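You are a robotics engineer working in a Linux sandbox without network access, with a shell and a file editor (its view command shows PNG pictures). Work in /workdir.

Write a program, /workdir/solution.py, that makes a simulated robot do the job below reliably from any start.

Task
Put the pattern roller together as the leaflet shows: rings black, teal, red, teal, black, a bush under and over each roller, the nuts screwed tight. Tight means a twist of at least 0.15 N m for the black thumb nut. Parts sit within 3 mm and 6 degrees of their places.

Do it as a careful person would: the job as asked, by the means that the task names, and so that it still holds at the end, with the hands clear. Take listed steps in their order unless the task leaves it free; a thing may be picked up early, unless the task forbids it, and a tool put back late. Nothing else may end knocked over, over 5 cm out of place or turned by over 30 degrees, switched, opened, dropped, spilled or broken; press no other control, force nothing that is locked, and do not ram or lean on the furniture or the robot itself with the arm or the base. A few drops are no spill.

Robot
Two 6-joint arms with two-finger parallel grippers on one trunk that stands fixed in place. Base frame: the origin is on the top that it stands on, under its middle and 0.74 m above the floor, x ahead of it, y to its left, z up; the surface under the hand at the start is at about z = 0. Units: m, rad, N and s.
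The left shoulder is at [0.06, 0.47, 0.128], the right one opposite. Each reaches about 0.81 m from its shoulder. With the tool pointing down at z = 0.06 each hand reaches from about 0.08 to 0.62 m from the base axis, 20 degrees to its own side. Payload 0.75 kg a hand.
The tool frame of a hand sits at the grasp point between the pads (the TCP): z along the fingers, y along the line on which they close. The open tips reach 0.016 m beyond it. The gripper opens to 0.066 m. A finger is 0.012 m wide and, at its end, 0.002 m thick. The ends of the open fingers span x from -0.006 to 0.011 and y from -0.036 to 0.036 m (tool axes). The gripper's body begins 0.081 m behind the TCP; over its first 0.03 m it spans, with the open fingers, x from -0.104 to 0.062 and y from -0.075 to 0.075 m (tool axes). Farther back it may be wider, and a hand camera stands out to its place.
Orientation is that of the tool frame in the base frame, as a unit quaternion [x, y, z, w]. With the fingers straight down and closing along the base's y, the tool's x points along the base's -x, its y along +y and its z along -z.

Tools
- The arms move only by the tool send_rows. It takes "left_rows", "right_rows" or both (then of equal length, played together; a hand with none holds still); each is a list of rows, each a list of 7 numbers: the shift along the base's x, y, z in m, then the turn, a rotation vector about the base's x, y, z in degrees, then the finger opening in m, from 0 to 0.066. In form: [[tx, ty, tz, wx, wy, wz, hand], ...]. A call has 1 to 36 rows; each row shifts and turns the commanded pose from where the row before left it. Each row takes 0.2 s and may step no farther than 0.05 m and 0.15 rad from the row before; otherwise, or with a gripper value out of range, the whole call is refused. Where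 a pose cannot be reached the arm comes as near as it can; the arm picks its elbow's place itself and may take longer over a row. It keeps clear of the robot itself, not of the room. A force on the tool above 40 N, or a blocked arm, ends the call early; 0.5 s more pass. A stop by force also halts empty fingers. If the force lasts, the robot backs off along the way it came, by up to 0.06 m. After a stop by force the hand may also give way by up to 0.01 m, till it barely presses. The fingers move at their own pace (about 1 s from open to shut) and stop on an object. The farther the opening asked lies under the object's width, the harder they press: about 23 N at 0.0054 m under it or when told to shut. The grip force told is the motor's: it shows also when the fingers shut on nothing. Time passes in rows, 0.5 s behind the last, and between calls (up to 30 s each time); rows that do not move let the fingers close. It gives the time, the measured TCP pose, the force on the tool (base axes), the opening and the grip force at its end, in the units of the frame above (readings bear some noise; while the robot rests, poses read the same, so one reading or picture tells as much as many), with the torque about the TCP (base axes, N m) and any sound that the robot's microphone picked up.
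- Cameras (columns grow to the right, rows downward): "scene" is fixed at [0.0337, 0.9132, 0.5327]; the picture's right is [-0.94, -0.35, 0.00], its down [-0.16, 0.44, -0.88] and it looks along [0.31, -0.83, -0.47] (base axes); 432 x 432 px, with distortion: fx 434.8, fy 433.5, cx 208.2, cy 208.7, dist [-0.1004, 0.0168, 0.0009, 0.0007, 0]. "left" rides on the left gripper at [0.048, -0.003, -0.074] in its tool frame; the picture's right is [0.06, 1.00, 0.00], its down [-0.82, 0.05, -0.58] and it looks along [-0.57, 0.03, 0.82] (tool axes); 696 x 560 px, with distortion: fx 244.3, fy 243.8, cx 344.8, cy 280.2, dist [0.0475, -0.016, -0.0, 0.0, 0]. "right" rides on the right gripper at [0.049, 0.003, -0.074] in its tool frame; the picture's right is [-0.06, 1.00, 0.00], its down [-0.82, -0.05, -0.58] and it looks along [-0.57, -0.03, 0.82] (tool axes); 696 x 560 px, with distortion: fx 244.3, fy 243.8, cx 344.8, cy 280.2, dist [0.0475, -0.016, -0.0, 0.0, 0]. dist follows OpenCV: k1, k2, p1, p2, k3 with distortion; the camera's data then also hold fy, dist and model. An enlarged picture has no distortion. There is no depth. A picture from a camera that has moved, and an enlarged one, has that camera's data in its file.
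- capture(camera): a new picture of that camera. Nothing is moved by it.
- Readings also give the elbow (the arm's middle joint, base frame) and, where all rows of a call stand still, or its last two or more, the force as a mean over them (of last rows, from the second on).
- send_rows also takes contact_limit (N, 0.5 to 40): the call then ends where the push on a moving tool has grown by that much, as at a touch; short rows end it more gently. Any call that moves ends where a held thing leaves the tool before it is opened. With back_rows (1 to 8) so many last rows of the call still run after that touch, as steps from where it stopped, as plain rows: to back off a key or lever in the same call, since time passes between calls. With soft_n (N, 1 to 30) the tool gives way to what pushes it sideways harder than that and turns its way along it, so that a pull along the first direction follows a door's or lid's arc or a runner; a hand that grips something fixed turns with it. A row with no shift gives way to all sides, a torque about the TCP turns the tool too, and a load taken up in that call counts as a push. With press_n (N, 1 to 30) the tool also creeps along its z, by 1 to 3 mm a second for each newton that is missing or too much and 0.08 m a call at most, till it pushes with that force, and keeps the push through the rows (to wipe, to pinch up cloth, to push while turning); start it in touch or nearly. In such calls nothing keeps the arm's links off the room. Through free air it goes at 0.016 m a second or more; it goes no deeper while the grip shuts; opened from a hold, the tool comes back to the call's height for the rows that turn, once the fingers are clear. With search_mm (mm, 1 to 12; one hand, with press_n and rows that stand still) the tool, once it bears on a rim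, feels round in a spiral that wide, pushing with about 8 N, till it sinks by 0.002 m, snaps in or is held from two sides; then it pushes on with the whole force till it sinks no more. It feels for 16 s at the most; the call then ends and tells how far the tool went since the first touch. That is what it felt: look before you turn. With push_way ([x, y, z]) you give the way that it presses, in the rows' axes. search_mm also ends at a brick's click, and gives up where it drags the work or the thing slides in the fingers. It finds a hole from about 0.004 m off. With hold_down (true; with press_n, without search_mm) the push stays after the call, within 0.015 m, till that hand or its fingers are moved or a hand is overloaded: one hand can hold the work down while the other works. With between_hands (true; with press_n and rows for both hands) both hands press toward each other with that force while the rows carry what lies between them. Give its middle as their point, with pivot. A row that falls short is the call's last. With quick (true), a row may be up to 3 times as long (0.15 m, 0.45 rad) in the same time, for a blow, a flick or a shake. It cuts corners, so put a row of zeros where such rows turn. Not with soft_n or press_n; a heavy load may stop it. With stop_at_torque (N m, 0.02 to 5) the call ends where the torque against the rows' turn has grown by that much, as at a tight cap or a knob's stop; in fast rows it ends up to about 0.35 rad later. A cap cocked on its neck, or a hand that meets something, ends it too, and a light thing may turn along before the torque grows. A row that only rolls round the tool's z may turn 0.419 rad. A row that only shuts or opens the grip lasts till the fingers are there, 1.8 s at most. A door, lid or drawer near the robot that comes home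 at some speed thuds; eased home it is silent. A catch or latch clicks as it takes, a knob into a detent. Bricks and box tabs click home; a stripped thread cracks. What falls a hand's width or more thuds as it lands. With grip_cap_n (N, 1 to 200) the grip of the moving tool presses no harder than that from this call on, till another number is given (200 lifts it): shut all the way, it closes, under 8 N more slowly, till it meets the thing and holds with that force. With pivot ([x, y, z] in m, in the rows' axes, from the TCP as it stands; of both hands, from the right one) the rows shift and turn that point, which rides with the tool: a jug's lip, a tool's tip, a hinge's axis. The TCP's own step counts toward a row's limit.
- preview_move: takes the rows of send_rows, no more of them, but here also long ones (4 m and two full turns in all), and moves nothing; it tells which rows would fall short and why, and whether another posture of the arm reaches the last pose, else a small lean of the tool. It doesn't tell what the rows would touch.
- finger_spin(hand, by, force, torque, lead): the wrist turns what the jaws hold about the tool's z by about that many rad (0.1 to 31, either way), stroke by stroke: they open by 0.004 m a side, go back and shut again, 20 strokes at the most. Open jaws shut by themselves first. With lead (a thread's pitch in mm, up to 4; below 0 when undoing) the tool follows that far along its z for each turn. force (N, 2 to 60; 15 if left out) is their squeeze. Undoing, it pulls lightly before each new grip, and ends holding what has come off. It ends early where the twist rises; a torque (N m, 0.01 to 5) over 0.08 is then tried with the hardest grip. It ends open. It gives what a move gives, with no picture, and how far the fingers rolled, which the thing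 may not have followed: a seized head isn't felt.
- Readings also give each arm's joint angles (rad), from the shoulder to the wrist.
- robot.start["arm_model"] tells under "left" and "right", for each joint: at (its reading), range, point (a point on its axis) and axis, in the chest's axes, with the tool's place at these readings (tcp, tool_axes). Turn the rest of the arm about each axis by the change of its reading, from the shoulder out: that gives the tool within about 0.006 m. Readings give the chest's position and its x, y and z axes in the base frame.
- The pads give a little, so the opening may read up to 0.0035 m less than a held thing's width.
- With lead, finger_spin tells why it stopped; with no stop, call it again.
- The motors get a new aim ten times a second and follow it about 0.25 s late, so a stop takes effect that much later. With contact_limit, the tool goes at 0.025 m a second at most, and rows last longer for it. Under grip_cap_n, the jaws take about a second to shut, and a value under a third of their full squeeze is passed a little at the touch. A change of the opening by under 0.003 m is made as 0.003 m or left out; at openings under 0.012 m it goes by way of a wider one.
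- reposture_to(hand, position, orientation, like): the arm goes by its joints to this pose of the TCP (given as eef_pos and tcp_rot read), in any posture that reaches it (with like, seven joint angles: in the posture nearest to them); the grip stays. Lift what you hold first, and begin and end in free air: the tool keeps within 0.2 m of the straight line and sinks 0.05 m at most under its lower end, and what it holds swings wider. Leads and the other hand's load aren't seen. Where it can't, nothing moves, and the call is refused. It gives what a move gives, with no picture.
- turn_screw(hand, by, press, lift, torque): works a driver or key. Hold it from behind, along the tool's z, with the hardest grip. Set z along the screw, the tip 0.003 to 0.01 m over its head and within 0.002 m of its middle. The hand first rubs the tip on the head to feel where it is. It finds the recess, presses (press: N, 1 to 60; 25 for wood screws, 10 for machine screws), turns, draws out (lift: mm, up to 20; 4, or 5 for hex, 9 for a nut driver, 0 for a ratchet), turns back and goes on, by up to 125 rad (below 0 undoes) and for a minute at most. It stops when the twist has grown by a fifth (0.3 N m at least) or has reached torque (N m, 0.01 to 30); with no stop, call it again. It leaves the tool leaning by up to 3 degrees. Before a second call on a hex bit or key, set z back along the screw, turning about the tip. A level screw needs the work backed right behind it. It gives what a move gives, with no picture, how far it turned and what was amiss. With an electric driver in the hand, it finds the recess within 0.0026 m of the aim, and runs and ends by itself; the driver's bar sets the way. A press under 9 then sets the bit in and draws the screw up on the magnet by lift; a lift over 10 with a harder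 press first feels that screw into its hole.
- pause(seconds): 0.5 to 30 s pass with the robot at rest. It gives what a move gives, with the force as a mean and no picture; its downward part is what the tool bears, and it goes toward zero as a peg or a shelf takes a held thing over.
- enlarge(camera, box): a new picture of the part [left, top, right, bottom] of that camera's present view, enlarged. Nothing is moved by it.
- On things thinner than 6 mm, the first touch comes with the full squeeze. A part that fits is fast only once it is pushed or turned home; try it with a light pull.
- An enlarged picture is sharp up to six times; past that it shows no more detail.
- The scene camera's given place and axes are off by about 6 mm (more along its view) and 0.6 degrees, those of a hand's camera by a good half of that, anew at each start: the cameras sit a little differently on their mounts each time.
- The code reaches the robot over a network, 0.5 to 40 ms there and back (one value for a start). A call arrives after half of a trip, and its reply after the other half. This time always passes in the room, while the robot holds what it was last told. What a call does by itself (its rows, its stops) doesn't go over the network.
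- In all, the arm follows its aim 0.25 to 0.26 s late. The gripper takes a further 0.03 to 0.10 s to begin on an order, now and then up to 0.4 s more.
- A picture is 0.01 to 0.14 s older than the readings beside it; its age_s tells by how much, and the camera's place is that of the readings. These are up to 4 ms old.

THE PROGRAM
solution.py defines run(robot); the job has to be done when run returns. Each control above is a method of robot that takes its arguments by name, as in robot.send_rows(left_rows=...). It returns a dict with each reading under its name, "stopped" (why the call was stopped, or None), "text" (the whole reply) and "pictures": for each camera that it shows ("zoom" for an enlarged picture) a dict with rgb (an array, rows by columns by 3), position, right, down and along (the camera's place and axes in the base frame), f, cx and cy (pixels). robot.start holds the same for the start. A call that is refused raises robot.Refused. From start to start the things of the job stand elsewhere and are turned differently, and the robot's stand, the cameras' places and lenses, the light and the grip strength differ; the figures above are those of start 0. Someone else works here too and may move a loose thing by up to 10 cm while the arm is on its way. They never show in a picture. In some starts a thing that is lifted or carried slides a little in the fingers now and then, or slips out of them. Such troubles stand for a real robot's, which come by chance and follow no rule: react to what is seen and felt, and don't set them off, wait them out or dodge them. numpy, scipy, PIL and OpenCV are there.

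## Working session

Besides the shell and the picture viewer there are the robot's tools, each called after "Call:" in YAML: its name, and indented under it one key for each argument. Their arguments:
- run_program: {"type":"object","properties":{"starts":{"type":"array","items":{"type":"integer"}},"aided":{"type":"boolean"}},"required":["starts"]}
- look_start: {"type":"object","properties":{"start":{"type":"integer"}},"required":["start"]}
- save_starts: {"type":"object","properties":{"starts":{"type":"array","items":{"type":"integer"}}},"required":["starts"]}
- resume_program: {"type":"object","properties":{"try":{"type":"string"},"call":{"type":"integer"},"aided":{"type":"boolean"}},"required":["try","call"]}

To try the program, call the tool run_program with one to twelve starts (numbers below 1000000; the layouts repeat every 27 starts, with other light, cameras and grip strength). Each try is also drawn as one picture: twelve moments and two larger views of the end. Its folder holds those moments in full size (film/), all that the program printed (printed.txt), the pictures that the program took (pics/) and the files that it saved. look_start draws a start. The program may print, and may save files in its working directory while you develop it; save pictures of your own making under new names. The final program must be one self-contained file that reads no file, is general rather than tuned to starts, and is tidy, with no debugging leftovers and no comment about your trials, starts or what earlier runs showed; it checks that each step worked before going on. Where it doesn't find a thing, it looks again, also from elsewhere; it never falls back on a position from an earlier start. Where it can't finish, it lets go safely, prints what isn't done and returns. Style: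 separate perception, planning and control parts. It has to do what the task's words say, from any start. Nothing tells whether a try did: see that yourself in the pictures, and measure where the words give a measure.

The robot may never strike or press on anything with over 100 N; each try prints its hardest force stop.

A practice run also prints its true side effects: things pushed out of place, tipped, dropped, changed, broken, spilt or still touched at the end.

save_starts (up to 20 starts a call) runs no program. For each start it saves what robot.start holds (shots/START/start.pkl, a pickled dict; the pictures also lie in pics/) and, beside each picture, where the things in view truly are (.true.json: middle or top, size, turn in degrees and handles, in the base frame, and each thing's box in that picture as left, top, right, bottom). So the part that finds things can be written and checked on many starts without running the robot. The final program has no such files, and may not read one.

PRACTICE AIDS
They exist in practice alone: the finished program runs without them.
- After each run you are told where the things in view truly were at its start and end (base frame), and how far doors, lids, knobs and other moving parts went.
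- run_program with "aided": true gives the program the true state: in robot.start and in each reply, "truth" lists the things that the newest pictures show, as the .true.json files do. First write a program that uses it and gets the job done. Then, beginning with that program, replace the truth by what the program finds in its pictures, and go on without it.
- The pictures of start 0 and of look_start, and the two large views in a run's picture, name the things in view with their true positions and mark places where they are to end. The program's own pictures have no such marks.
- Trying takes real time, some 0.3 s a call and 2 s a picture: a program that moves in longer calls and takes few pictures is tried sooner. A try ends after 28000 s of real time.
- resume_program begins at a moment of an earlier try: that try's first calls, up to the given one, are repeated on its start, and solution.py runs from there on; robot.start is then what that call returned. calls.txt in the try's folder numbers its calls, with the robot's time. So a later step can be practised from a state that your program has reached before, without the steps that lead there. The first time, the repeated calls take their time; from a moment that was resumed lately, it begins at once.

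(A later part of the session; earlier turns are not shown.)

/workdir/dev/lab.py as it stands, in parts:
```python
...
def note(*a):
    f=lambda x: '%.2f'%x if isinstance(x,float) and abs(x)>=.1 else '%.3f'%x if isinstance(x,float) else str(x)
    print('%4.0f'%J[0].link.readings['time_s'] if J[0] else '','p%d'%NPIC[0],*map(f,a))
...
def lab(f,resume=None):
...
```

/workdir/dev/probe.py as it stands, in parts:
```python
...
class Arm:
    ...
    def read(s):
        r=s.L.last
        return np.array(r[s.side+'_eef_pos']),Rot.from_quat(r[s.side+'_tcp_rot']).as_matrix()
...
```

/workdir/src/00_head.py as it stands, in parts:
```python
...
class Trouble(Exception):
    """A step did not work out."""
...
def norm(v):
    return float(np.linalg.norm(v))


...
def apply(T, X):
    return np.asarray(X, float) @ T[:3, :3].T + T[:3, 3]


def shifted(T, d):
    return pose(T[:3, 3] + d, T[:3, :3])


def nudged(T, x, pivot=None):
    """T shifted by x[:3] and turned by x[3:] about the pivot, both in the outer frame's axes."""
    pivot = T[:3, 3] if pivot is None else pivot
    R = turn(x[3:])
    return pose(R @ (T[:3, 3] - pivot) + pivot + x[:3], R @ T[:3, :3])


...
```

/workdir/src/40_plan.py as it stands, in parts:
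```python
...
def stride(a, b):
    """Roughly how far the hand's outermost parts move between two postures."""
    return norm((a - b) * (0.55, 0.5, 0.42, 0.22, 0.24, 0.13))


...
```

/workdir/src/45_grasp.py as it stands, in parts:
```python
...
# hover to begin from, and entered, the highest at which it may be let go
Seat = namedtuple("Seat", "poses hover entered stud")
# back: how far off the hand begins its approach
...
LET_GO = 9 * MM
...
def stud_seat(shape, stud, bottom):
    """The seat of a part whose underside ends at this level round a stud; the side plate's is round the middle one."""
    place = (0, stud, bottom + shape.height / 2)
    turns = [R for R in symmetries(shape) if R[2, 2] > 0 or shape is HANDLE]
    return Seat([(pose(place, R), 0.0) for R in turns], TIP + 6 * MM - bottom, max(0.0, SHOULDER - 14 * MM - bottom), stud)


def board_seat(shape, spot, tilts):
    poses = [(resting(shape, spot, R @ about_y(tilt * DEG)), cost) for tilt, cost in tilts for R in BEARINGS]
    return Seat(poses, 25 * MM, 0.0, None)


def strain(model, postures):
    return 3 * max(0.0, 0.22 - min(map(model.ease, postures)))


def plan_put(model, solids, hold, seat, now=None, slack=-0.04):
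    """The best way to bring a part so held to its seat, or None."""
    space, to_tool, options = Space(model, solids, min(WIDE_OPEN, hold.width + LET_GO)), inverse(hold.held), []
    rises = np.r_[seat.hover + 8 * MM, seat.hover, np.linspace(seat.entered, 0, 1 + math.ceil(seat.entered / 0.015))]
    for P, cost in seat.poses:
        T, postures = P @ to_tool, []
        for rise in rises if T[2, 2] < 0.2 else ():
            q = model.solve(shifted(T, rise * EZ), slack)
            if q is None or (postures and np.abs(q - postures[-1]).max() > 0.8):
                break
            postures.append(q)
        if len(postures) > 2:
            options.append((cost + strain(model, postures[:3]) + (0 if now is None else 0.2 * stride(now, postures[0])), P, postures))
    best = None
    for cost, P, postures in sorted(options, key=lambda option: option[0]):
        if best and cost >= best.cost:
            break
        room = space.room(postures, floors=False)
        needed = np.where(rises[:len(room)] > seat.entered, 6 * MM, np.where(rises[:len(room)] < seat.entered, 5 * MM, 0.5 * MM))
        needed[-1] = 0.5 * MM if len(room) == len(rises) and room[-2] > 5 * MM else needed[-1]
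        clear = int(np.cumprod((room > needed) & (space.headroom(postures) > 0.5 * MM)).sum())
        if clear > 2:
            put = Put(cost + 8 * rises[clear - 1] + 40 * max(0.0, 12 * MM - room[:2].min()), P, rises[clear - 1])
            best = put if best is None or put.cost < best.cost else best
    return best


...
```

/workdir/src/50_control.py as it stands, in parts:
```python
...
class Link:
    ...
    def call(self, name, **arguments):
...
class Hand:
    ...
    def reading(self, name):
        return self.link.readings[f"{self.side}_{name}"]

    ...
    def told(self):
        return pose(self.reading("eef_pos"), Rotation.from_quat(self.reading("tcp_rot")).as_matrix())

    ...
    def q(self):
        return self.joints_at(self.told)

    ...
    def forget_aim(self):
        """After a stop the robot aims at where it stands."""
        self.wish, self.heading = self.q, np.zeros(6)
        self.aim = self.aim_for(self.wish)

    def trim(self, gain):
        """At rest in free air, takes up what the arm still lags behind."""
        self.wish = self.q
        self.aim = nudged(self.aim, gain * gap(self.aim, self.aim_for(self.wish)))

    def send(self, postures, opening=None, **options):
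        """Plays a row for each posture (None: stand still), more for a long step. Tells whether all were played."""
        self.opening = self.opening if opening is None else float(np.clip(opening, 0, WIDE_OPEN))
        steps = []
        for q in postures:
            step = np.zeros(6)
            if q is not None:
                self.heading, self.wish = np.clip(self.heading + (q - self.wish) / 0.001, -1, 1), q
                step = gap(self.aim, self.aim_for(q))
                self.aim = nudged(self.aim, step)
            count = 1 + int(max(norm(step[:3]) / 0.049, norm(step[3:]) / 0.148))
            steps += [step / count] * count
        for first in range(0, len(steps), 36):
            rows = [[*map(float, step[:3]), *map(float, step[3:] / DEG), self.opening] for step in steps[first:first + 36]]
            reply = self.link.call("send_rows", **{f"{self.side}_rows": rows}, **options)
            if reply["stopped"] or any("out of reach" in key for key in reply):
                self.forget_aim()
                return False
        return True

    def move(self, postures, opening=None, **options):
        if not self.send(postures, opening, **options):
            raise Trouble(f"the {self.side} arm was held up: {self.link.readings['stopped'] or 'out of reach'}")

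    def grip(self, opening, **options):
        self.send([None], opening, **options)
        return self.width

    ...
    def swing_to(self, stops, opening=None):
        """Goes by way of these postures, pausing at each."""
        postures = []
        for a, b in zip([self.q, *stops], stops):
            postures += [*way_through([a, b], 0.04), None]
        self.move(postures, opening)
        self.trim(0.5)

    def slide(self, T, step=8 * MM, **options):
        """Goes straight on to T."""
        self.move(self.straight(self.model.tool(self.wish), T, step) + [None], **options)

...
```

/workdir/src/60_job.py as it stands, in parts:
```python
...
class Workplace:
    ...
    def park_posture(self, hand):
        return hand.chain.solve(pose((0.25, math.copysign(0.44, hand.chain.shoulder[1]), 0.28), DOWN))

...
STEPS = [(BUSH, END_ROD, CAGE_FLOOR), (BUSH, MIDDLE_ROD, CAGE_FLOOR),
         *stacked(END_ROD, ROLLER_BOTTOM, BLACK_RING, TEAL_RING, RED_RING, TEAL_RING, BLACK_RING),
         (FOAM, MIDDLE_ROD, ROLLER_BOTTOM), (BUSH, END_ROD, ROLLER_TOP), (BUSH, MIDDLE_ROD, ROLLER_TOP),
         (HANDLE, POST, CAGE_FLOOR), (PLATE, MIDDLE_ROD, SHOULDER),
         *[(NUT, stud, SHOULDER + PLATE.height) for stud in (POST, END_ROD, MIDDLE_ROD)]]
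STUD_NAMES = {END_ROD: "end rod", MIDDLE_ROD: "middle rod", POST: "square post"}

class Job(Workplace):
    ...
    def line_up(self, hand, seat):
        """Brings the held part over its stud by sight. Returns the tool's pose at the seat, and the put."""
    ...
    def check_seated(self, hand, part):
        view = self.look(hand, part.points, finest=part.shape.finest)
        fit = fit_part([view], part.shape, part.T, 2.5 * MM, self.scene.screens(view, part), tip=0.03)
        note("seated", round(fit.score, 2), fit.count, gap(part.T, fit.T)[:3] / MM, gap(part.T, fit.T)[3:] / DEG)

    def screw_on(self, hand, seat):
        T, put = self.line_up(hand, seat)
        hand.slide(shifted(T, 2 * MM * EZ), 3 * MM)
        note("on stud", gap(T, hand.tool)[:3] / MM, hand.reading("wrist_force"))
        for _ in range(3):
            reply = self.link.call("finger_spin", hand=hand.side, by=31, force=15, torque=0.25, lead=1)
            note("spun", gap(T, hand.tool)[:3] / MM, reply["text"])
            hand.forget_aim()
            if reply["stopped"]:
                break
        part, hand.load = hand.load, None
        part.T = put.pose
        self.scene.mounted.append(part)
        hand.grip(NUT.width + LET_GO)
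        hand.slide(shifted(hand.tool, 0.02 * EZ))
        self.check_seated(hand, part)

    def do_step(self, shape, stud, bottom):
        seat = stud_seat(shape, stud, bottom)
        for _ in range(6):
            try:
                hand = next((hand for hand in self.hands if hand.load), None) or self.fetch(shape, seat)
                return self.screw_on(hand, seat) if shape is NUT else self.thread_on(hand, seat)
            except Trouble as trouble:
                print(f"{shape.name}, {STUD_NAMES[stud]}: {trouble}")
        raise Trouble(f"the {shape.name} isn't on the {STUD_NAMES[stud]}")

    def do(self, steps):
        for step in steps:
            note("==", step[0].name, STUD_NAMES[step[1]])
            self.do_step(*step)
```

```bash
cd /workdir && python - <<'E'
s=open('src/50_control.py').read()
a=s.index('        for first in range(0, len(steps), 36):'); b=s.index('    def move(')
s=s[:a]+'''        return self.play(steps, **options)

    def play(self, steps, **options):
        for first in range(0, len(steps), 36):
            rows = [[*map(float, step[:3]), *map(float, step[3:] / DEG), self.opening] for step in steps[first:first + 36]]
            reply = self.link.call("send_rows", **{f"{self.side}_rows": rows}, **options)
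            if reply["stopped"] or any("out of reach" in key for key in reply):
                self.forget_aim()
                return False
        return True

    def roll(self, to, pace=0.41, shift=(0, 0, 0)):
        """Turns the last joint to an angle, after a small shift. Returns the torque that holds against that turn at the end."""
        by = to - self.wish[5]
        count = 1 + int(abs(by) / pace)
        step = np.r_[self.model.base[:3, :3].T @ shift, by * self.aim[:3, 2]]
        self.aim, self.wish = nudged(self.aim, step), np.r_[self.wish[:5], to]
        if not self.play([step * (1, 1, 1, 0, 0, 0)] + [step * (0, 0, 0, 1, 1, 1) / count] * count):
            raise Trouble(f"the {self.side} wrist was held up: {self.link.readings['stopped'] or 'out of reach'}")
        return -math.copysign(1, by) * float(self.told[:3, 2] @ self.reading("torque"))

'''+s[b:]
open('src/50_control.py','w').write(s)
s=open('src/60_job.py').read()
a=s.index('    def screw_on'); b=s.index('    def do_step')
s=s[:a]+'''    def screw_on(self, hand, seat):
        T, put = self.line_up(hand, seat)
        part, foot = hand.load, apply(T @ hand.load.T, -NUT.height / 2 * EZ)
        for _ in range(3):
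            hand.move([None] * 2); note("still", (apply(hand.tool @ part.T, -NUT.height / 2 * EZ) - foot) / MM)
        hand.slide(shifted(T, 2 * MM * EZ), 3 * MM)
        note("on stud", (apply(hand.tool @ part.T, -NUT.height / 2 * EZ) - foot) / MM, hand.reading("wrist_force"), hand.q[5])
        twist = hand.roll(WRIST_END, 0.25)
        note("started", (apply(hand.tool @ part.T, -NUT.height / 2 * EZ) - foot) / MM, twist)
        hand.load, part.T = None, put.pose
        self.scene.mounted.append(part)
        self.tighten(hand, foot)
        hand.grip(NUT.width + LET_GO, grip_cap_n=200)
        hand.trim(0.5)
        hand.slide(shifted(hand.tool, 0.025 * EZ))
        self.check_seated(hand, part)

    def tighten(self, hand, foot):
        """Turns a nut stroke by stroke, with a grip that slips before the thread can be harmed."""
        target, friction, tight = foot + 4 * MM * EZ, [], 0
        for stroke in range(13):
            hand.grip(NUT.width + LET_GO)
            off = target - apply(hand.tool, FINGERTIPS)
            friction.append(hand.roll(-WRIST_END if not tight else WRIST_END - 1.5, shift=0.6 * off))
            back = target - apply(hand.tool, FINGERTIPS)
            hand.grip(0, grip_cap_n=16)
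            width = hand.width
            twist = hand.roll(WRIST_END, 0.41 if not tight else 0.2, 0.3 * back) - np.mean(friction)
            note("stroke", stroke, off / MM, back / MM, (target - apply(hand.tool, FINGERTIPS)) / MM, "twist", twist, friction[-1], width / MM, hand.width / MM, hand.reading("finger_force"))
            tight = tight + 1 if twist > 0.22 else 0
            if tight == 2:
                return

'''+s[b:]
s=s.replace('''STUD_NAMES =''','''WRIST_END, FINGERTIPS = 2.8, 16 * MM * EZ
STUD_NAMES =''')
open('src/60_job.py','w').write(s)
s=open('src/45_grasp.py').read()
s=s.replace('''            options.append((cost + strain(model, postures[:3]) + (0 if now is None else 0.2 * stride(now, postures[0])), P, postures))''',
'''            cost += strain(model, postures[:3]) + (0 if now is None else 0.2 * stride(now, postures[0]))
            options.append((cost + (0.4 * abs(postures[0][5] + 2.6) if seat.screwed and now is not None else 0), P, postures))''')
s=s.replace('Seat = namedtuple("Seat", "poses hover entered stud")','Seat = namedtuple("Seat", "poses hover entered stud screwed")')
s=s.replace("max(0.0, SHOULDER - 14 * MM - bottom), stud)","max(0.0, SHOULDER - 14 * MM - bottom), stud, shape is NUT)")
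s=s.replace("Seat(poses, 25 * MM, 0.0, None)","Seat(poses, 25 * MM, 0.0, None, False)")
open('src/45_grasp.py','w').write(s)
E
cat > solution.py <<'E'
import sys; sys.path.insert(0,'/workdir/dev')
from lab import *
_t=Job.tighten
def tighten(s,h,foot):
    _t(s,h,foot)
    if len(s.scene.mounted)==15:
        h.grip(.033); h.roll(0); h.grip(0,grip_cap_n=200)
        note('undo',[round(h.roll(-.015*k),2) for k in range(1,16)])
        note('redo',[round(h.roll(-.225+.015*k),2) for k in range(1,18)])
Job.tighten=tighten
def main(job):
    job.do(STEPS[12:])
run=lab(main,('017_start2',12))
E
```

```text
(no output)
```

Call:
resume_program:
  try: "017_start2"
  call: 416

```text
start 2: the program ran to its end; ended at 896 s after 99 calls; force stops 0; side effects: roller nut2 is still touched; picture: runs/022_start2/film.png
truly, at the start (base frame, m): white bush middle [0.448, -0.064, 0.019], turned -67.0 degrees; white bush middle [0.436, 0.283, 0.019], turned 14.0 degrees; white bush middle [0.488, 0.43, 0.019], turned -170.0 degrees; white bush middle [0.438, 0.326, 0.019], turned -4.0 degrees; foam feed roller middle [0.469, -0.128, 0.062], turned -15.0 degrees; black stripe ring middle [0.283, 0.448, 0.018], turned -113.0 degrees; teal dot ring middle [0.227, 0.186, 0.023], turned 163.0 degrees; red leaf ring middle [0.341, 0.338, 0.032], turned -113.0 degrees; teal dot ring middle [0.176, 0.328, 0.019], turned -152.0 degrees; black stripe ring middle [0.38, 0.177, 0.021], turned 161.0 degrees; roller handle middle [0.265, -0.277, 0.07], turned -90.0 degrees; blue side plate middle [0.455, 0.04, 0.029], turned -90.0 degrees; black thumb nut middle [0.452, -0.396, 0.024], turned 47.0 degrees; black thumb nut middle [0.318, -0.176, 0.024], turned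 2.0 degrees; black thumb nut middle [0.209, -0.29, 0.024], turned -119.0 degrees; roller cage middle [0.33, 0.04, 0.094], turned -90.0 degrees
truly, at the end (base frame, m): white bush middle [0.329, 0.093, 0.15], turned -3.0 degrees; foam feed roller middle [0.331, 0.04, 0.098], turned 45.0 degrees; black stripe ring middle [0.329, 0.094, 0.139], turned 103.0 degrees; teal dot ring middle [0.329, 0.094, 0.124], turned 149.0 degrees; red leaf ring middle [0.329, 0.094, 0.098], turned -173.0 degrees; teal dot ring middle [0.33, 0.094, 0.071], turned 18.0 degrees; black stripe ring middle [0.33, 0.094, 0.056], turned 150.0 degrees; roller handle middle [0.33, -0.074, 0.098], turned -90.0 degrees; blue side plate middle [0.329, 0.039, 0.159], turned -90.0 degrees; black thumb nut middle [0.42, -0.31, 0.024], turned 47.0 degrees; black thumb nut middle [0.33, -0.013, 0.172], turned 89.0 degrees; black thumb nut middle [0.211, -0.29, 0.044], turned -120.0 degrees; cork block middle [0.35, -0.49, 0.014], turned 0.0 degrees; putty tub middle [0.345, -0.575, 0.019], turned -90.0 degrees; roller cage middle [0.33, 0.04, 0.094], turned -90.0 degrees; roller board middle [0.35, 0.02, 0.027], turned -90.0 degrees
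```

```bash
cd /workdir; cat runs/022_start2/out.txt
```

```text
 718 p0 == thumb nut square post
 718 p0 step 12 call 416 cpu 0
 724 p2 examine thumb nut [(0.73, 5), (0.71, 3), (0.47, 31), (0.43, 76), (0.42, 77)] [ 122.2 -435.8   28.3]
 728 p4 examine thumb nut [(0.74, 6), (0.71, 3), (0.58, 36), (0.45, 74), (0.35, 76)] [ 122.7 -436.9   25.8]
 728 p4 plan right 0.030 [ 0.  0. -1.] 0.037 0.022
 732 p5 before 0.74 75 [ 0.5 -0.4  1.2] [-0.2 -0.2 -1.8]
 740 p5 at part [ 0.4 -1.1 -0.5]
 741 p5 grip 0.000 25.60
thumb nut, square post: the fingers missed the thumb nut
 748 p7 examine thumb nut [(0.79, 6), (0.79, 5), (0.58, 94), (0.51, 146), (0.5, 75)] [ -12.1 -217.2   25.2]
 754 p9 examine thumb nut [(0.79, 5), (0.79, 3), (0.5, 138), (0.47, 99), (0.44, 79)] [ -12.1 -217.7   27. ]
 754 p9 plan right 0.040 [ 0.  0. -1.] 0.037 0.022
 762 p10 before 0.81 75 [ 0.  -0.9  0.6] [ 0.  -0.3  0.2]
 764 p10 at part [ 0.5 -0.6  0.8]
 765 p10 grip 23.00 33.10
 767 p11 held 0.86 42 [-0.4 -0.1  2.1] [ 0.1 -0.  -0. ]
 776 p13 held 0.65 63 [ 0.1  0.1 -0.2] [ 0.3  0.4 -0.2]
 776 p13 cage 0.68 70 [-0.4 -1.2  0.7] [-0.  -0.1 -0. ]
 787 p13 settled 1.18 [-0.1 -0.   0.2]
 788 p13 still [ 0.5 -1.2 13.4]
 788 p13 still [ 0.5 -1.3 13.5]
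 789 p13 still [ 0.5 -1.4 13.6]
 791 p13 on stud [2.1 0.2 7.9] [8.1, 14.1, 5.2] -2.64
 796 p13 started [1.1 2.4 7.2] 0.12
 805 p13 stroke 0 [-1.  -1.  -3.6] [-2.1  1.8  1.7] [-0.4 -2.3  0.6] twist 0.006 0.13 23.30 21.80 15.30
 815 p13 stroke 1 [ 0.1 -1.   1.4] [-1.9  0.9 -0. ] [-0.6  0.  -0. ] twist 0.044 0.092 21.80 21.80 15.20
 824 p13 stroke 2 [-0.5  0.7  0.2] [-0.6  1.   1. ] [-1.6  1.2  1.1] twist -0.021 0.15 22.30 21.80 14.40
 834 p13 stroke 3 [-1.7  1.3  0.9] [ 0.3 -0.9 -0.4] [-0.6  0.5 -0.4] twist -0.007 0.10 22.60 22.60 15.80
 843 p13 stroke 4 [-0.9  0.3 -0.8] [ 2.2 -1.3 -0.1] [-0.4  0.4 -0.2] twist 0.039 0.11 23.00 22.80 14.70
 852 p13 stroke 5 [ 0.3  2.1 -0.4] [ 0.6 -1.5 -0.1] [-0.6 -1.5 -0.2] twist 0.18 0.11 22.80 22.60 14.60
thumb nut, square post: the right wrist was held up: stopped in row 7 (right hand): the held thing left the tool; the commanded pose is now the measured one
thumb nut, square post: the thumb nut isn't where it was
thumb nut, square post: the thumb nut isn't where it was
 880 p18 examine thumb nut [(0.79, 1), (0.78, 4), (0.43, 109), (0.43, 80), (0.43, 109)] [-120.5 -330.6   27. ]
 886 p20 examine thumb nut [(0.79, 5), (0.79, 5), (0.43, 84), (0.41, 87), (0.35, 111)] [-120.7 -330.6   24.8]
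 886 p20 plan right 0.26 [ 0.  0. -1.] 0.037 0.022
 890 p21 before 0.78 75 [-0.1  0.5  1.5] [0.3 0.2 3.1]
 893 p21 at part [-1.   0.8  2.3]
 895 p21 grip 23.00 15.90
 896 p22 held 0.83 41 [-0.9 -0.2  1.6] [-0.  -0.   0.2]
thumb nut, square post: the thumb nut is held so that it can't go on
thumb nut, square post: the thumb nut is held so that it can't go on
Traceback (most recent call last):
  File "/workdir/dev/lab.py", line 68, in run
    try: f(job)
         ~^^^^^
  File "solution.py", line 12, in main
    job.do(STEPS[12:])
    ~~~~~~^^^^^^^^^^^^
  File "/workdir/src/60_job.py", line 405, in do
    self.do_step(*step)
    ~~~~~~~~~~~~^^^^^^^
  File "/workdir/dev/lab.py", line 54, in _do_step
    return _ds(s,*step)
  File "/workdir/src/60_job.py", line 400, in do_step
    raise Trouble(f"the {shape.name} isn't on the {STUD_NAMES[stud]}")
lab.Trouble: the thumb nut isn't on the square post
 896 p22 end cpu 3
```

```bash
cd /workdir && python - <<'E'
import sys; sys.path.insert(0,'dev')
from lab import *
L=pickle.load(open('runs/022_start2/log.pkl','rb'))
for e in L:
    r=e[2]
    if e[0]=='send_rows' and 830<r['time_s']<866:
        rows=np.array(e[1]['right_rows']); z=Rotation.from_quat(r['right_tcp_rot']).as_matrix()[:,2]
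        print('%.1f'%r['time_s'],len(rows),rows[:,:3].sum(0)*1e3,'pos',np.array(r['right_eef_pos'])*1e3,'q6 %.2f tz %.2f'%(r['right_joint angles'][6],z@r['right_torque']),'w %.1f %.0f'%(r['right_width']*1e3,r['right_finger_force']),r['right_wrist_force'],r['stopped'] or '', r.get('sound',''))
E
ls runs/022_start2/film
```

```text
833.6 15 [ 0.1 -0.3 -0.1] pos [326.3 -13.1 183.1] q6 2.78 tz -0.11 w 22.6 16 [13.5, 18.8, 5.9]  
834.5 1 [0. 0. 0.] pos [326.6 -12.9 183.5] q6 2.79 tz -0.12 w 33.6 0 [12.4, 19.4, 5.0]  
838.3 15 [-0.6  0.2 -0.5] pos [323.4 -10.6 182.7] q6 -2.80 tz 0.11 w 33.6 0 [6.8, 13.0, 2.1]  
839.5 1 [0. 0. 0.] pos [325.6 -12.8 182.9] q6 -2.80 tz -0.05 w 23.0 15 [7.4, 11.3, 0.7]  
843.0 15 [ 0.6 -0.4 -0. ] pos [326.1 -13.  182.9] q6 2.78 tz -0.16 w 22.8 15 [7.3, 10.5, 0.7]  
843.9 1 [0. 0. 0.] pos [325.4 -14.6 183. ] q6 2.79 tz -0.14 w 33.8 0 [-2.1, -5.7, -6.7]  
847.5 15 [ 0.2  1.2 -0.2] pos [325.  -10.4 182.7] q6 -2.79 tz 0.11 w 33.8 0 [7.6, 13.6, 2.5]  
848.6 1 [0. 0. 0.] pos [326.5 -12.1 183. ] q6 -2.80 tz 0.16 w 22.8 16 [1.0, 2.6, -0.9]  
852.1 15 [ 0.2 -0.5 -0. ] pos [326.3 -11.2 182.9] q6 2.78 tz -0.30 w 22.6 15 [12.9, 20.5, 6.1]  
853.0 1 [0. 0. 0.] pos [325.6 -12.6 184.1] q6 2.79 tz -0.12 w 33.6 0 [6.0, 10.1, 2.4]  
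856.6 15 [ 0.  -0.  -0.9] pos [325.7 -11.4 181.7] q6 -2.79 tz 0.13 w 33.6 0 [4.8, 9.4, 0.1]  
857.7 1 [0. 0. 0.] pos [326.1 -12.7 182.2] q6 -2.80 tz -0.05 w 23.0 15 [-7.9, -11.6, -5.7]  
860.3 15 [-0.  -0.1  0.3] pos [331.3 -21.2 191.8] q6 -0.51 tz -0.02 w 0.0 26 [1.2, 1.9, 1.8] stopped in row 7 (right hand): the held thing left the tool; the commanded pose is now the measured one 
861.9 1 [0. 0. 0.] pos [333.3 -21.1 191.4] q6 -0.51 tz -0.08 w 65.5 0 [3.9, 6.7, 3.0]  
00_718s.png
01_718s.png
02_762s.png
03_762s.png
04_802s.png
05_802s.png
06_847s.png
07_847s.png
08_892s.png
09_892s.png
10_896s.png
11_896s.png
```

```bash
cd /workdir && awk '$2>846 && $2<853' runs/022_start2/calls.txt; cat > solution.py <<'E'
import numpy as np, pickle
from scipy.spatial.transform import Rotation as Ro
def run(robot):
    L=pickle.load(open('/workdir/runs/022_start2/log.pkl','rb')); e=[e for e in L if abs(e[2].get('time_s',0)-852.1)<.2][0]; Z=np.array(e[1]['right_rows'][-1][3:6]); Z/=np.linalg.norm(Z)
    f=open('out.txt','w',buffering=1); S=dict(robot.start); op=[0]
    def tz(): return np.array(S['right_torque'])@Ro.from_quat(S['right_tcp_rot']).as_matrix()[:,2]
    def rows(by,n=1,still=0,**o):
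        r=robot.send_rows(right_rows=[[0,0,0,*map(float,Z*np.degrees(by)/n),op[0]]]*n+[[0]*6+[op[0]]]*still,**o); S.update(r); return r
    def rep(t): print(t,'t %.0f q6 %.3f tz %.2f w %.1f f %.0f'%(S['time_s'],S['right_joint angles'][6],tz(),S['right_width']*1e3,S['right_finger_force']),np.round(np.array(S['right_eef_pos'])*1e3,1),S['stopped'] or '',file=f)
    rows(0,grip_cap_n=200); rep('hard'); rows(4,12); rep('run')
    for k in range(30):
        rows(.1 if tz()>-.23 else .025); rep('fwd')
        if tz()<-.55 or S['right_joint angles'][6]>2.85:
            if tz()<-.55: break
            op[0]=.033; rows(0); rows(-3,8); op[0]=0; rows(0); rep('regrip')
    op[0]=.033; rows(0); rows(-1.2,3); op[0]=0; rows(0); rep('regrip')
    for k in range(3): rows(.015); rep('fwd')
    op[0]=.033; rows(0); rows(-.3,3); op[0]=0; rows(0); rep('regrip')
    for k in range(14): rows(-.015); rep('back')
    op[0]=.033; rows(0)
E
```

```text
487 847.5 s send_rows
488 848.6 s send_rows
489 852.1 s send_rows
```

Call:
resume_program:
  try: "022_start2"
  call: 487

```text
start 2: the program ran to its end; ended at 898 s after 59 calls; force stops 0; side effects: none; picture: runs/023_start2/film.png
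truly, at the start (base frame, m): white bush middle [0.448, -0.064, 0.019], turned -67.0 degrees; white bush middle [0.436, 0.283, 0.019], turned 14.0 degrees; white bush middle [0.488, 0.43, 0.019], turned -170.0 degrees; white bush middle [0.438, 0.326, 0.019], turned -4.0 degrees; foam feed roller middle [0.469, -0.128, 0.062], turned -15.0 degrees; black stripe ring middle [0.283, 0.448, 0.018], turned -113.0 degrees; teal dot ring middle [0.227, 0.186, 0.023], turned 163.0 degrees; red leaf ring middle [0.341, 0.338, 0.032], turned -113.0 degrees; teal dot ring middle [0.176, 0.328, 0.019], turned -152.0 degrees; black stripe ring middle [0.38, 0.177, 0.021], turned 161.0 degrees; roller handle middle [0.265, -0.277, 0.07], turned -90.0 degrees; blue side plate middle [0.455, 0.04, 0.029], turned -90.0 degrees; black thumb nut middle [0.452, -0.396, 0.024], turned 47.0 degrees; black thumb nut middle [0.318, -0.176, 0.024], turned 2.0 degrees; black thumb nut middle [0.209, -0.29, 0.024], turned -119.0 degrees; roller cage middle [0.33, 0.04, 0.094], turned -90.0 degrees
truly, at the end (base frame, m): white bush middle [0.329, 0.093, 0.15], turned -1.0 degrees; foam feed roller middle [0.33, 0.041, 0.098], turned 45.0 degrees; black stripe ring middle [0.329, 0.093, 0.139], turned 104.0 degrees; teal dot ring middle [0.329, 0.093, 0.124], turned 149.0 degrees; red leaf ring middle [0.329, 0.093, 0.098], turned -174.0 degrees; teal dot ring middle [0.33, 0.093, 0.071], turned 18.0 degrees; black stripe ring middle [0.33, 0.093, 0.056], turned 150.0 degrees; roller handle middle [0.33, -0.074, 0.098], turned -90.0 degrees; blue side plate middle [0.329, 0.04, 0.159], turned -90.0 degrees; black thumb nut middle [0.42, -0.31, 0.024], turned 47.0 degrees; black thumb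 nut middle [0.33, -0.013, 0.172], turned 99.0 degrees; black thumb nut middle [0.209, -0.29, 0.024], turned -119.0 degrees; roller cage middle [0.33, 0.04, 0.094], turned -90.0 degrees; roller board middle [0.35, 0.02, 0.027], turned -90.0 degrees; pattern roller leaflet middle [0.639, 0.0, 0.133], turned -92.0 degrees; red scrap tray middle [0.155, 0.735, 0.018], turned -90.0 degrees
```

```bash
cd /workdir && cat runs/023_start2/out.txt
```

```text
hard t 848 q6 -2.794 tz 0.14 w 22.3 f 33 [326.6 -11.6 182.9] 
run t 851 q6 1.189 tz -0.12 w 22.1 f 33 [323.6  -9.9 184.8] 
fwd t 852 q6 1.292 tz -0.19 w 22.1 f 33 [325.6 -10.8 183.7] 
fwd t 853 q6 1.389 tz -0.13 w 22.3 f 33 [326.2 -11.6 183.1] 
fwd t 854 q6 1.489 tz -0.17 w 22.3 f 33 [326.  -11.7 183.2] 
fwd t 854 q6 1.588 tz -0.16 w 22.3 f 33 [325.9 -11.7 183.2] 
fwd t 855 q6 1.688 tz -0.19 w 22.3 f 32 [325.8 -11.6 183.2] 
fwd t 856 q6 1.787 tz -0.15 w 22.3 f 33 [325.7 -11.6 183. ] 
fwd t 856 q6 1.887 tz -0.13 w 22.3 f 33 [325.6 -11.5 183.1] 
fwd t 857 q6 1.990 tz -0.13 w 22.3 f 33 [326.3 -11.9 182.6] 
fwd t 858 q6 2.087 tz -0.16 w 22.1 f 33 [326.2 -11.9 182.5] 
fwd t 859 q6 2.189 tz -0.14 w 22.1 f 33 [326.2 -11.9 182.6] 
fwd t 860 q6 2.288 tz -0.16 w 22.1 f 34 [326.5 -11.8 182.5] 
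fwd t 861 q6 2.388 tz -0.14 w 22.1 f 33 [326.4 -11.9 182.5] 
fwd t 861 q6 2.487 tz -0.18 w 22.1 f 33 [326.2 -12.  182.5] 
fwd t 862 q6 2.590 tz -0.23 w 22.1 f 33 [326.1 -11.9 182.5] 
fwd t 863 q6 2.683 tz -0.25 w 22.1 f 33 [326.2 -12.  182.4] 
fwd t 864 q6 2.714 tz -0.31 w 22.1 f 33 [326.6 -11.9 182.4] 
fwd t 864 q6 2.731 tz -0.31 w 22.1 f 33 [326.5 -11.9 182.3] 
fwd t 865 q6 2.759 tz -0.31 w 22.1 f 33 [326.5 -11.9 182.4] 
fwd t 866 q6 2.789 tz -0.33 w 22.1 f 33 [326.  -12.  182.4] 
fwd t 866 q6 2.803 tz -0.32 w 22.1 f 33 [326.4 -11.8 182.4] 
fwd t 867 q6 2.834 tz -0.38 w 22.1 f 33 [326.3 -11.9 182.4] 
fwd t 868 q6 2.857 tz -0.39 w 22.1 f 33 [326.2 -11.9 182.4] 
regrip t 872 q6 -0.126 tz 0.06 w 22.3 f 33 [326.6 -13.3 190.8] 
fwd t 873 q6 -0.038 tz -0.22 w 22.3 f 32 [325.6 -13.6 190.5] 
fwd t 874 q6 0.066 tz -0.08 w 22.1 f 33 [325.7 -14.  190.4] 
fwd t 874 q6 0.166 tz -0.19 w 22.1 f 33 [325.4 -14.6 190.6] 
fwd t 875 q6 0.260 tz -0.19 w 22.1 f 33 [324.6 -14.6 190.6] 
fwd t 876 q6 0.368 tz -0.09 w 20.2 f 32 [325.9 -15.5 190.9] 
fwd t 876 q6 0.459 tz -0.17 w 19.4 f 33 [326.3 -15.8 191. ] 
fwd t 877 q6 0.476 tz 0.15 w 0.0 f 25 [324.8 -16.9 191.3] stopped in row 1 (right hand): the held thing left the tool; the commanded pose is now the measured one
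fwd t 878 q6 0.562 tz -0.12 w 0.0 f 25 [324.4 -17.4 191.3] 
regrip t 881 q6 -0.621 tz 0.08 w 21.1 f 33 [326.7 -17.8 184.3] 
fwd t 882 q6 -0.616 tz -0.15 w 21.1 f 33 [326.8 -17.9 184.3] 
fwd t 883 q6 -0.600 tz -0.16 w 20.9 f 34 [326.5 -18.1 184.3] 
fwd t 883 q6 -0.593 tz -0.17 w 20.9 f 33 [326.5 -18.1 184.4] 
regrip t 887 q6 -0.878 tz 0.12 w 21.6 f 33 [326.4 -17.9 183.8] 
back t 887 q6 -0.885 tz 0.16 w 21.6 f 33 [326.6 -17.9 183.9] 
back t 888 q6 -0.899 tz 0.23 w 21.6 f 32 [326.8 -17.9 183.9] 
back t 889 q6 -0.911 tz 0.23 w 21.6 f 33 [326.9 -17.9 183.9] 
back t 890 q6 -0.932 tz 0.12 w 21.4 f 33 [326.8 -18.2 183.9] 
back t 890 q6 -0.948 tz 0.27 w 20.9 f 33 [326.  -18.4 184.7] 
back t 891 q6 -0.970 tz 0.10 w 19.2 f 33 [325.3 -18.2 186. ] 
back t 892 q6 -0.974 tz 0.17 w 17.3 f 33 [327.3 -19.1 187. ] 
back t 892 q6 -0.988 tz 0.39 w 17.3 f 33 [327.5 -19.  187.1] 
back t 893 q6 -1.000 tz 0.29 w 17.3 f 34 [327.7 -19.  187.1] 
back t 894 q6 -1.014 tz 0.33 w 17.3 f 33 [327.8 -18.9 187.1] 
back t 895 q6 -1.033 tz 0.35 w 17.0 f 33 [328.  -18.9 186.9] 
back t 895 q6 -1.049 tz 0.27 w 17.0 f 33 [328.4 -18.9 186.9] 
back t 896 q6 -1.063 tz 0.24 w 17.0 f 34 [328.7 -19.2 186.7] 
back t 897 q6 -1.087 tz 0.08 w 16.8 f 33 [329.2 -20.1 186. ] 
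```

```bash
cd /workdir && awk '$2>867 && $2<873' runs/023_start2/calls.txt; python - <<'E'
s=open('solution.py').read()
s=s[:s.index("    def rep(t)")]+'''    def rep(t): print(t,'t %.1f tz %.2f w %.1f f %.0f'%(S['time_s'],tz(),S['right_width']*1e3,S['right_finger_force']),np.round(np.array(S['right_eef_pos'])*1e3,1),S['right_joint angles'],S['right_wrist_force'],S['stopped'] or '',[k for k in r0[0] if 'reach' in k or 'sound' in k] or '',file=f)
    r0=[S]; rep('start'); op[0]=.033; r0[0]=rows(0); rep('open')
    for k in range(8): r0[0]=rows(-3/8); rep('back')
    r0[0]=rows(0,still=3); rep('still')
    op[0]=0; r0[0]=rows(0); rep('shut'); r0[0]=rows(0,still=3); rep('still')
    op[0]=.033; r0[0]=rows(0); rep('open')
    for by in (3,-3,3,-3,-2,2,-1,-1):
        r0[0]=rows(by,int(abs(by)/.4)+1); rep('roll %d'%by);  r0[0]=rows(0,still=2); rep('  still')
'''
open('solution.py','w').write(s)
E
```

```text
510 867.2 s send_rows
511 867.9 s send_rows
512 868.8 s send_rows
513 871.2 s send_rows
514 872.1 s send_rows
515 872.8 s send_rows
```

Call:
resume_program:
  try: "023_start2"
  call: 511

```text
start 2: the program ran to its end; ended at 903 s after 29 calls; force stops 0; side effects: none; picture: runs/024_start2/film.png
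truly, at the start (base frame, m): white bush middle [0.448, -0.064, 0.019], turned -67.0 degrees; white bush middle [0.436, 0.283, 0.019], turned 14.0 degrees; white bush middle [0.488, 0.43, 0.019], turned -170.0 degrees; white bush middle [0.438, 0.326, 0.019], turned -4.0 degrees; foam feed roller middle [0.469, -0.128, 0.062], turned -15.0 degrees; black stripe ring middle [0.283, 0.448, 0.018], turned -113.0 degrees; teal dot ring middle [0.227, 0.186, 0.023], turned 163.0 degrees; red leaf ring middle [0.341, 0.338, 0.032], turned -113.0 degrees; teal dot ring middle [0.176, 0.328, 0.019], turned -152.0 degrees; black stripe ring middle [0.38, 0.177, 0.021], turned 161.0 degrees; roller handle middle [0.265, -0.277, 0.07], turned -90.0 degrees; blue side plate middle [0.455, 0.04, 0.029], turned -90.0 degrees; black thumb nut middle [0.452, -0.396, 0.024], turned 47.0 degrees; black thumb nut middle [0.318, -0.176, 0.024], turned 2.0 degrees; black thumb nut middle [0.209, -0.29, 0.024], turned -119.0 degrees; roller cage middle [0.33, 0.04, 0.094], turned -90.0 degrees
truly, at the end (base frame, m): white bush middle [0.33, 0.092, 0.15], turned -4.0 degrees; foam feed roller middle [0.331, 0.04, 0.098], turned 45.0 degrees; black stripe ring middle [0.33, 0.093, 0.139], turned 103.0 degrees; teal dot ring middle [0.33, 0.093, 0.124], turned 149.0 degrees; red leaf ring middle [0.33, 0.093, 0.098], turned -174.0 degrees; teal dot ring middle [0.33, 0.093, 0.071], turned 18.0 degrees; black stripe ring middle [0.33, 0.093, 0.056], turned 150.0 degrees; roller handle middle [0.33, -0.074, 0.098], turned -90.0 degrees; blue side plate middle [0.329, 0.039, 0.159], turned -90.0 degrees; black thumb nut middle [0.42, -0.31, 0.024], turned 47.0 degrees; black thumb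 nut middle [0.33, -0.013, 0.172], turned 92.0 degrees; black thumb nut middle [0.209, -0.29, 0.024], turned -119.0 degrees; roller cage middle [0.33, 0.04, 0.094], turned -90.0 degrees; roller board middle [0.35, 0.02, 0.027], turned -90.0 degrees; pattern roller leaflet middle [0.639, 0.0, 0.133], turned -92.0 degrees; red scrap tray middle [0.155, 0.735, 0.018], turned -90.0 degrees
```

```bash
cd /workdir && cat runs/024_start2/out.txt
```

```text
start t 867.9 tz -0.37 w 22.1 f 33 [326.1 -11.9 182.6] [1.031, 0.677, 0.0, 0.7, 0.037, 1.759, 2.857] [2.6, 2.0, -5.1]  
open t 868.8 tz -0.16 w 33.1 f 0 [325.4 -13.  186.1] [1.031, 0.677, 0.0, 0.689, 0.037, 1.773, 2.864] [-5.8, -11.7, -6.5]  
back t 869.6 tz 0.14 w 33.1 f 0 [325.2 -12.2 186.3] [1.031, 0.677, 0.0, 0.688, 0.04, 1.77, 2.508] [-2.3, -3.7, -3.7]  
back t 870.4 tz 0.14 w 33.1 f 0 [324.5 -12.5 187. ] [1.031, 0.677, 0.0, 0.688, 0.042, 1.775, 2.128] [-7.1, -11.7, -6.7]  
back t 871.1 tz 0.10 w 33.1 f 0 [323.8 -13.6 191.5] [1.031, 0.677, 0.0, 0.672, 0.044, 1.791, 1.754] [-10.6, -16.6, -6.2]  
back t 871.9 tz 0.06 w 33.1 f 0 [324.9 -13.9 191.7] [1.031, 0.679, 0.0, 0.665, 0.038, 1.796, 1.384] [-6.8, -8.3, -3.2]  
back t 872.7 tz 0.11 w 33.1 f 0 [325.6 -14.1 191.5] [1.031, 0.686, 0.0, 0.653, 0.035, 1.806, 1.004] [-10.2, -17.6, -6.7]  
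back t 873.4 tz 0.14 w 33.1 f 0 [326.2 -14.1 191.6] [1.031, 0.695, 0.0, 0.637, 0.031, 1.817, 0.632] [-9.9, -15.1, -5.7]  
back t 874.1 tz 0.09 w 33.1 f 0 [326.7 -13.  191.7] [1.033, 0.695, 0.0, 0.635, 0.024, 1.812, 0.265] [2.0, 3.2, 3.7]  
back t 875.0 tz 0.11 w 33.1 f 0 [327.9 -13.3 189.2] [1.033, 0.696, 0.0, 0.642, 0.019, 1.806, -0.119] [8.2, 11.3, 5.4]  
still t 876.3 tz 0.14 w 33.1 f 0 [327.7 -13.3 188.1] [1.033, 0.696, 0.0, 0.648, 0.019, 1.805, -0.122] [7.6, 11.9, 4.9]  
shut t 877.2 tz 0.09 w 22.6 f 34 [326.  -13.8 188.6] [1.035, 0.695, 0.0, 0.648, 0.019, 1.81, -0.122] [-10.1, -17.7, -4.6]  
still t 878.6 tz 0.07 w 22.6 f 33 [325.9 -13.8 188.6] [1.037, 0.696, 0.0, 0.646, 0.019, 1.81, -0.122] [-9.2, -16.0, -2.0]  
open t 879.5 tz 0.09 w 33.6 f 0 [326.2 -13.1 188.5] [1.037, 0.696, 0.0, 0.646, 0.019, 1.808, -0.124] [1.9, 3.5, 1.8]  
roll 3 t 881.6 tz -0.05 w 33.6 f 0 [323.4  -9.6 182.4] [1.035, 0.679, 0.0, 0.698, 0.042, 1.758, 2.857] [11.9, 19.5, 5.8]  
  still t 882.8 tz -0.14 w 33.6 f 0 [323.4 -10.1 182.6] [1.035, 0.677, 0.0, 0.702, 0.04, 1.758, 2.868] [9.7, 17.2, 3.2]  
roll -3 t 884.9 tz 0.11 w 33.6 f 0 [326.  -13.1 192.1] [1.035, 0.691, 0.0, 0.642, 0.021, 1.808, -0.11] [-2.0, -4.6, -0.4]  
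  still t 886.0 tz 0.13 w 33.6 f 0 [326.  -13.1 192. ] [1.035, 0.691, 0.0, 0.642, 0.021, 1.808, -0.12] [-4.9, -8.3, -3.1]  
roll 3 t 888.3 tz -0.12 w 33.6 f 0 [323.8 -10.5 182.5] [1.035, 0.682, 0.0, 0.691, 0.038, 1.766, 2.862] [4.5, 8.6, 0.1]  
  still t 889.4 tz -0.14 w 33.6 f 0 [324.  -10.8 182.7] [1.035, 0.682, 0.0, 0.691, 0.038, 1.766, 2.866] [3.6, 7.8, -0.7]  
roll -3 t 891.5 tz 0.09 w 33.6 f 0 [326.  -13.9 191.8] [1.035, 0.688, 0.0, 0.651, 0.021, 1.805, -0.115] [-7.2, -12.7, -4.8]  
  still t 892.7 tz 0.14 w 33.6 f 0 [325.8 -14.  191.8] [1.035, 0.688, 0.0, 0.651, 0.021, 1.806, -0.122] [-8.6, -14.1, -4.9]  
roll -2 t 894.4 tz 0.16 w 33.6 f 0 [327.2 -12.  182.9] [1.035, 0.677, 0.0, 0.698, 0.021, 1.758, -2.112] [12.0, 20.1, 5.3]  
  still t 895.5 tz 0.12 w 33.6 f 0 [327.  -11.9 183.1] [1.035, 0.675, 0.0, 0.7, 0.021, 1.756, -2.115] [11.5, 19.7, 5.5]  
roll 2 t 897.2 tz -0.08 w 33.6 f 0 [326.4 -13.3 191.6] [1.035, 0.691, 0.0, 0.644, 0.017, 1.806, -0.14] [-4.3, -6.3, -2.3]  
  still t 898.4 tz -0.08 w 33.6 f 0 [326.4 -13.1 191.6] [1.035, 0.691, 0.0, 0.644, 0.019, 1.806, -0.134] [-2.5, -5.1, -1.5]  
roll -1 t 899.5 tz 0.10 w 33.6 f 0 [328.2 -12.  184.5] [1.037, 0.693, 0.0, 0.667, 0.012, 1.784, -1.11] [10.4, 15.5, 5.2]  
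  still t 900.6 tz 0.12 w 33.6 f 0 [328.1 -12.  184.5] [1.037, 0.691, 0.0, 0.667, 0.01, 1.782, -1.117] [6.5, 10.7, 2.4]  
roll -1 t 901.8 tz 0.12 w 33.6 f 0 [326.7 -11.2 182.5] [1.037, 0.681, 0.0, 0.695, 0.019, 1.759, -2.114] [10.2, 16.4, 4.3]  
  still t 902.9 tz 0.15 w 33.6 f 0 [326.6 -11.3 182.7] [1.037, 0.679, 0.0, 0.695, 0.019, 1.759, -2.119] [8.0, 13.3, 2.8]  
```

```bash
cd /workdir && cat > solution.py <<'E'
import sys; sys.path.insert(0,'/workdir/dev')
from lab import *
def main(job):
    np.set_printoptions(precision=0)
    for h in job.hands[::-1]:
        base=np.array([0,0.0,1.45,0,1.45,0])
        h.swing_to([base])
        for q6 in ((0,-.6,-1.1,-1.6,-2.1,-2.5,-2.9,.6,1.1,1.6,2.1,2.5,2.9) if h.side=='right' else (-2.5,-1.6,1.6,2.5)):
            q=base.copy(); q[5]=q6; h.swing_to([q]); s=''
            for q5 in (1.55,1.62,1.69,1.76,1.83,1.9,2.0,2.1):
                q[4]=q5; ok=h.send([q.copy(),None]); d=(h.q-q)*1e3
                s+=' | %.2f: %.0f %.0f %.0f%s'%(q5,d[1],d[2],d[4],'' if ok else ' X')
                if not ok: s+=str([(k,v) for k,v in job.link.readings.items() if 'reach' in k])[:100]+str(job.link.readings['stopped']); break
            print(h.side,q6,s)
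        h.swing_to([job.park_posture(h)])
run=lab(main)
E
```

```text
(no output)
```

Call:
run_program:
  starts: [2]

```text
start 2: the program ran to its end; ended at 198 s after 157 calls; force stops 0; side effects: none; picture: runs/025_start2/film.png
truly, at the start (base frame, m): white bush middle [0.448, -0.064, 0.019], turned -67.0 degrees; white bush middle [0.436, 0.283, 0.019], turned 14.0 degrees; white bush middle [0.488, 0.43, 0.019], turned -170.0 degrees; white bush middle [0.438, 0.326, 0.019], turned -4.0 degrees; foam feed roller middle [0.469, -0.128, 0.062], turned -15.0 degrees; black stripe ring middle [0.283, 0.448, 0.018], turned -113.0 degrees; teal dot ring middle [0.227, 0.186, 0.023], turned 163.0 degrees; red leaf ring middle [0.341, 0.338, 0.032], turned -113.0 degrees; teal dot ring middle [0.176, 0.328, 0.019], turned -152.0 degrees; black stripe ring middle [0.38, 0.177, 0.021], turned 161.0 degrees; roller handle middle [0.265, -0.277, 0.07], turned -90.0 degrees; blue side plate middle [0.455, 0.04, 0.029], turned -90.0 degrees; black thumb nut middle [0.452, -0.396, 0.024], turned 47.0 degrees; black thumb nut middle [0.318, -0.176, 0.024], turned 2.0 degrees; black thumb nut middle [0.209, -0.29, 0.024], turned -119.0 degrees; roller cage middle [0.33, 0.04, 0.094], turned -90.0 degrees
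truly, at the end (base frame, m): white bush middle [0.448, -0.064, 0.019], turned -67.0 degrees; white bush middle [0.436, 0.283, 0.019], turned 14.0 degrees; white bush middle [0.488, 0.43, 0.019], turned -170.0 degrees; white bush middle [0.438, 0.326, 0.019], turned -4.0 degrees; foam feed roller middle [0.469, -0.128, 0.062], turned -15.0 degrees; black stripe ring middle [0.283, 0.448, 0.018], turned -113.0 degrees; teal dot ring middle [0.227, 0.186, 0.023], turned 163.0 degrees; red leaf ring middle [0.341, 0.338, 0.032], turned -113.0 degrees; teal dot ring middle [0.176, 0.328, 0.019], turned -152.0 degrees; black stripe ring middle [0.38, 0.177, 0.021], turned 161.0 degrees; roller handle middle [0.265, -0.277, 0.07], turned -90.0 degrees; blue side plate middle [0.455, 0.04, 0.029], turned -90.0 degrees; black thumb nut middle [0.452, -0.396, 0.024], turned 47.0 degrees; black thumb nut middle [0.318, -0.176, 0.024], turned 2.0 degrees; black thumb nut middle [0.209, -0.29, 0.024], turned -119.0 degrees; cork block middle [0.35, -0.49, 0.014], turned 0.0 degrees
```

```bash
cd /workdir && cat runs/025_start2/out.txt
```

```text
right 0  | 1.55: 6 -7 3 | 1.62: 6 -8 -0 | 1.69: 7 -9 6 | 1.76: 7 -10 6 | 1.83: 8 -12 7 | 1.90: 11 -16 8 | 2.00: 11 -18 8 | 2.10: 11 -20 11
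right -0.6  | 1.55: 2 -6 5 | 1.62: 0 -6 -0 | 1.69: 0 -13 7 | 1.76: -0 -14 -1 | 1.83: -1 -13 3 | 1.90: -1 -18 10 | 2.00: -1 -18 2 | 2.10: -1 -20 6
right -1.1  | 1.55: 7 3 -1 | 1.62: 8 3 4 | 1.69: 8 3 6 | 1.76: 7 4 2 | 1.83: 8 4 4 | 1.90: 8 4 11 | 2.00: 8 3 7 | 2.10: 7 5 7
right -1.6  | 1.55: -0 0 3 | 1.62: 0 -1 6 | 1.69: 2 -3 8 | 1.76: 0 -1 10 | 1.83: 1 -2 11 | 1.90: -1 1 3 | 2.00: -4 3 1 | 2.10: -6 3 7
right -2.1  | 1.55: 1 -0 -1 | 1.62: -3 4 2 | 1.69: -6 7 1 | 1.76: -8 10 -4 | 1.83: -9 12 -5 | 1.90: -8 12 -8 | 2.00: -8 11 -6 | 2.10: -9 12 1
right -2.5  | 1.55: 2 -2 -3 | 1.62: 2 -3 -8 | 1.69: 0 -1 -5 | 1.76: 1 -2 -7 | 1.83: -0 -1 -7 | 1.90: -3 -2 -9 | 2.00: -1 -4 -1 | 2.10: -2 -11 7
right -2.9  | 1.55: 0 0 -2 | 1.62: 1 -2 -1 | 1.69: -1 -0 -5 | 1.76: -1 -0 -4 | 1.83: 3 -5 1 | 1.90: 3 -6 -1 | 2.00: 3 -5 -0 | 2.10: 2 -8 3
right 0.6  | 1.55: 4 -14 13 | 1.62: 4 -7 6 | 1.69: 5 -8 5 | 1.76: 4 -7 13 | 1.83: 4 -8 11 | 1.90: 4 -7 11 | 2.00: 5 -8 13 | 2.10: 4 -7 8
right 1.1  | 1.55: 2 -5 5 | 1.62: 2 -5 10 | 1.69: 2 -5 8 | 1.76: -1 -2 5 | 1.83: 1 -5 7 | 1.90: 1 -4 10 | 2.00: 0 -9 11 | 2.10: 1 -10 7
right 1.6  | 1.55: 0 4 -0 | 1.62: -0 5 3 | 1.69: 0 3 10 | 1.76: -1 4 -1 | 1.83: 0 3 5 | 1.90: 0 3 2 | 2.00: 1 2 1 | 2.10: -1 3 5
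right 2.1  | 1.55: 0 5 -0 | 1.62: 1 7 2 | 1.69: 3 10 -1 | 1.76: 4 10 -0 | 1.83: 3 14 -3 | 1.90: 3 14 -2 | 2.00: 4 15 -5 | 2.10: 2 15 2
right 2.5  | 1.55: 5 -2 -2 | 1.62: 4 -3 -6 | 1.69: 4 -2 -2 | 1.76: 4 -3 -2 | 1.83: 2 -2 -0 | 1.90: 3 -3 -2 | 2.00: 1 -10 2 | 2.10: 3 -15 8
right 2.9  | 1.55: 4 -2 2 | 1.62: 3 -0 4 | 1.69: 3 -0 13 | 1.76: 3 -2 2 | 1.83: 3 -2 7 | 1.90: 3 -1 2 | 2.00: 3 -2 8 | 2.10: 4 -3 6
left -2.5  | 1.55: -1 6 1 | 1.62: -2 6 -4 | 1.69: -2 6 3 | 1.76: -2 5 5 | 1.83: -2 6 1 | 1.90: -2 5 6 | 2.00: -3 7 6 | 2.10: -4 4 6
left -1.6  | 1.55: -2 -6 9 | 1.62: -2 -5 8 | 1.69: -3 -3 7 | 1.76: -3 -1 4 | 1.83: -6 -0 4 | 1.90: -7 0 5 | 2.00: -7 1 3 | 2.10: -5 -2 8
left 1.6  | 1.55: 3 -6 14 | 1.62: -2 -2 8 | 1.69: -2 -2 11 | 1.76: -2 -2 7 | 1.83: -3 -1 11 | 1.90: -3 -2 7 | 2.00: -2 -3 8 | 2.10: -3 -2 8
left 2.5  | 1.55: -2 3 1 | 1.62: -3 4 5 | 1.69: -3 5 3 | 1.76: -4 5 2 | 1.83: -3 3 2 | 1.90: -4 4 5 | 2.00: -4 1 6 | 2.10: -4 -1 10
 198 p0 end cpu 1
```

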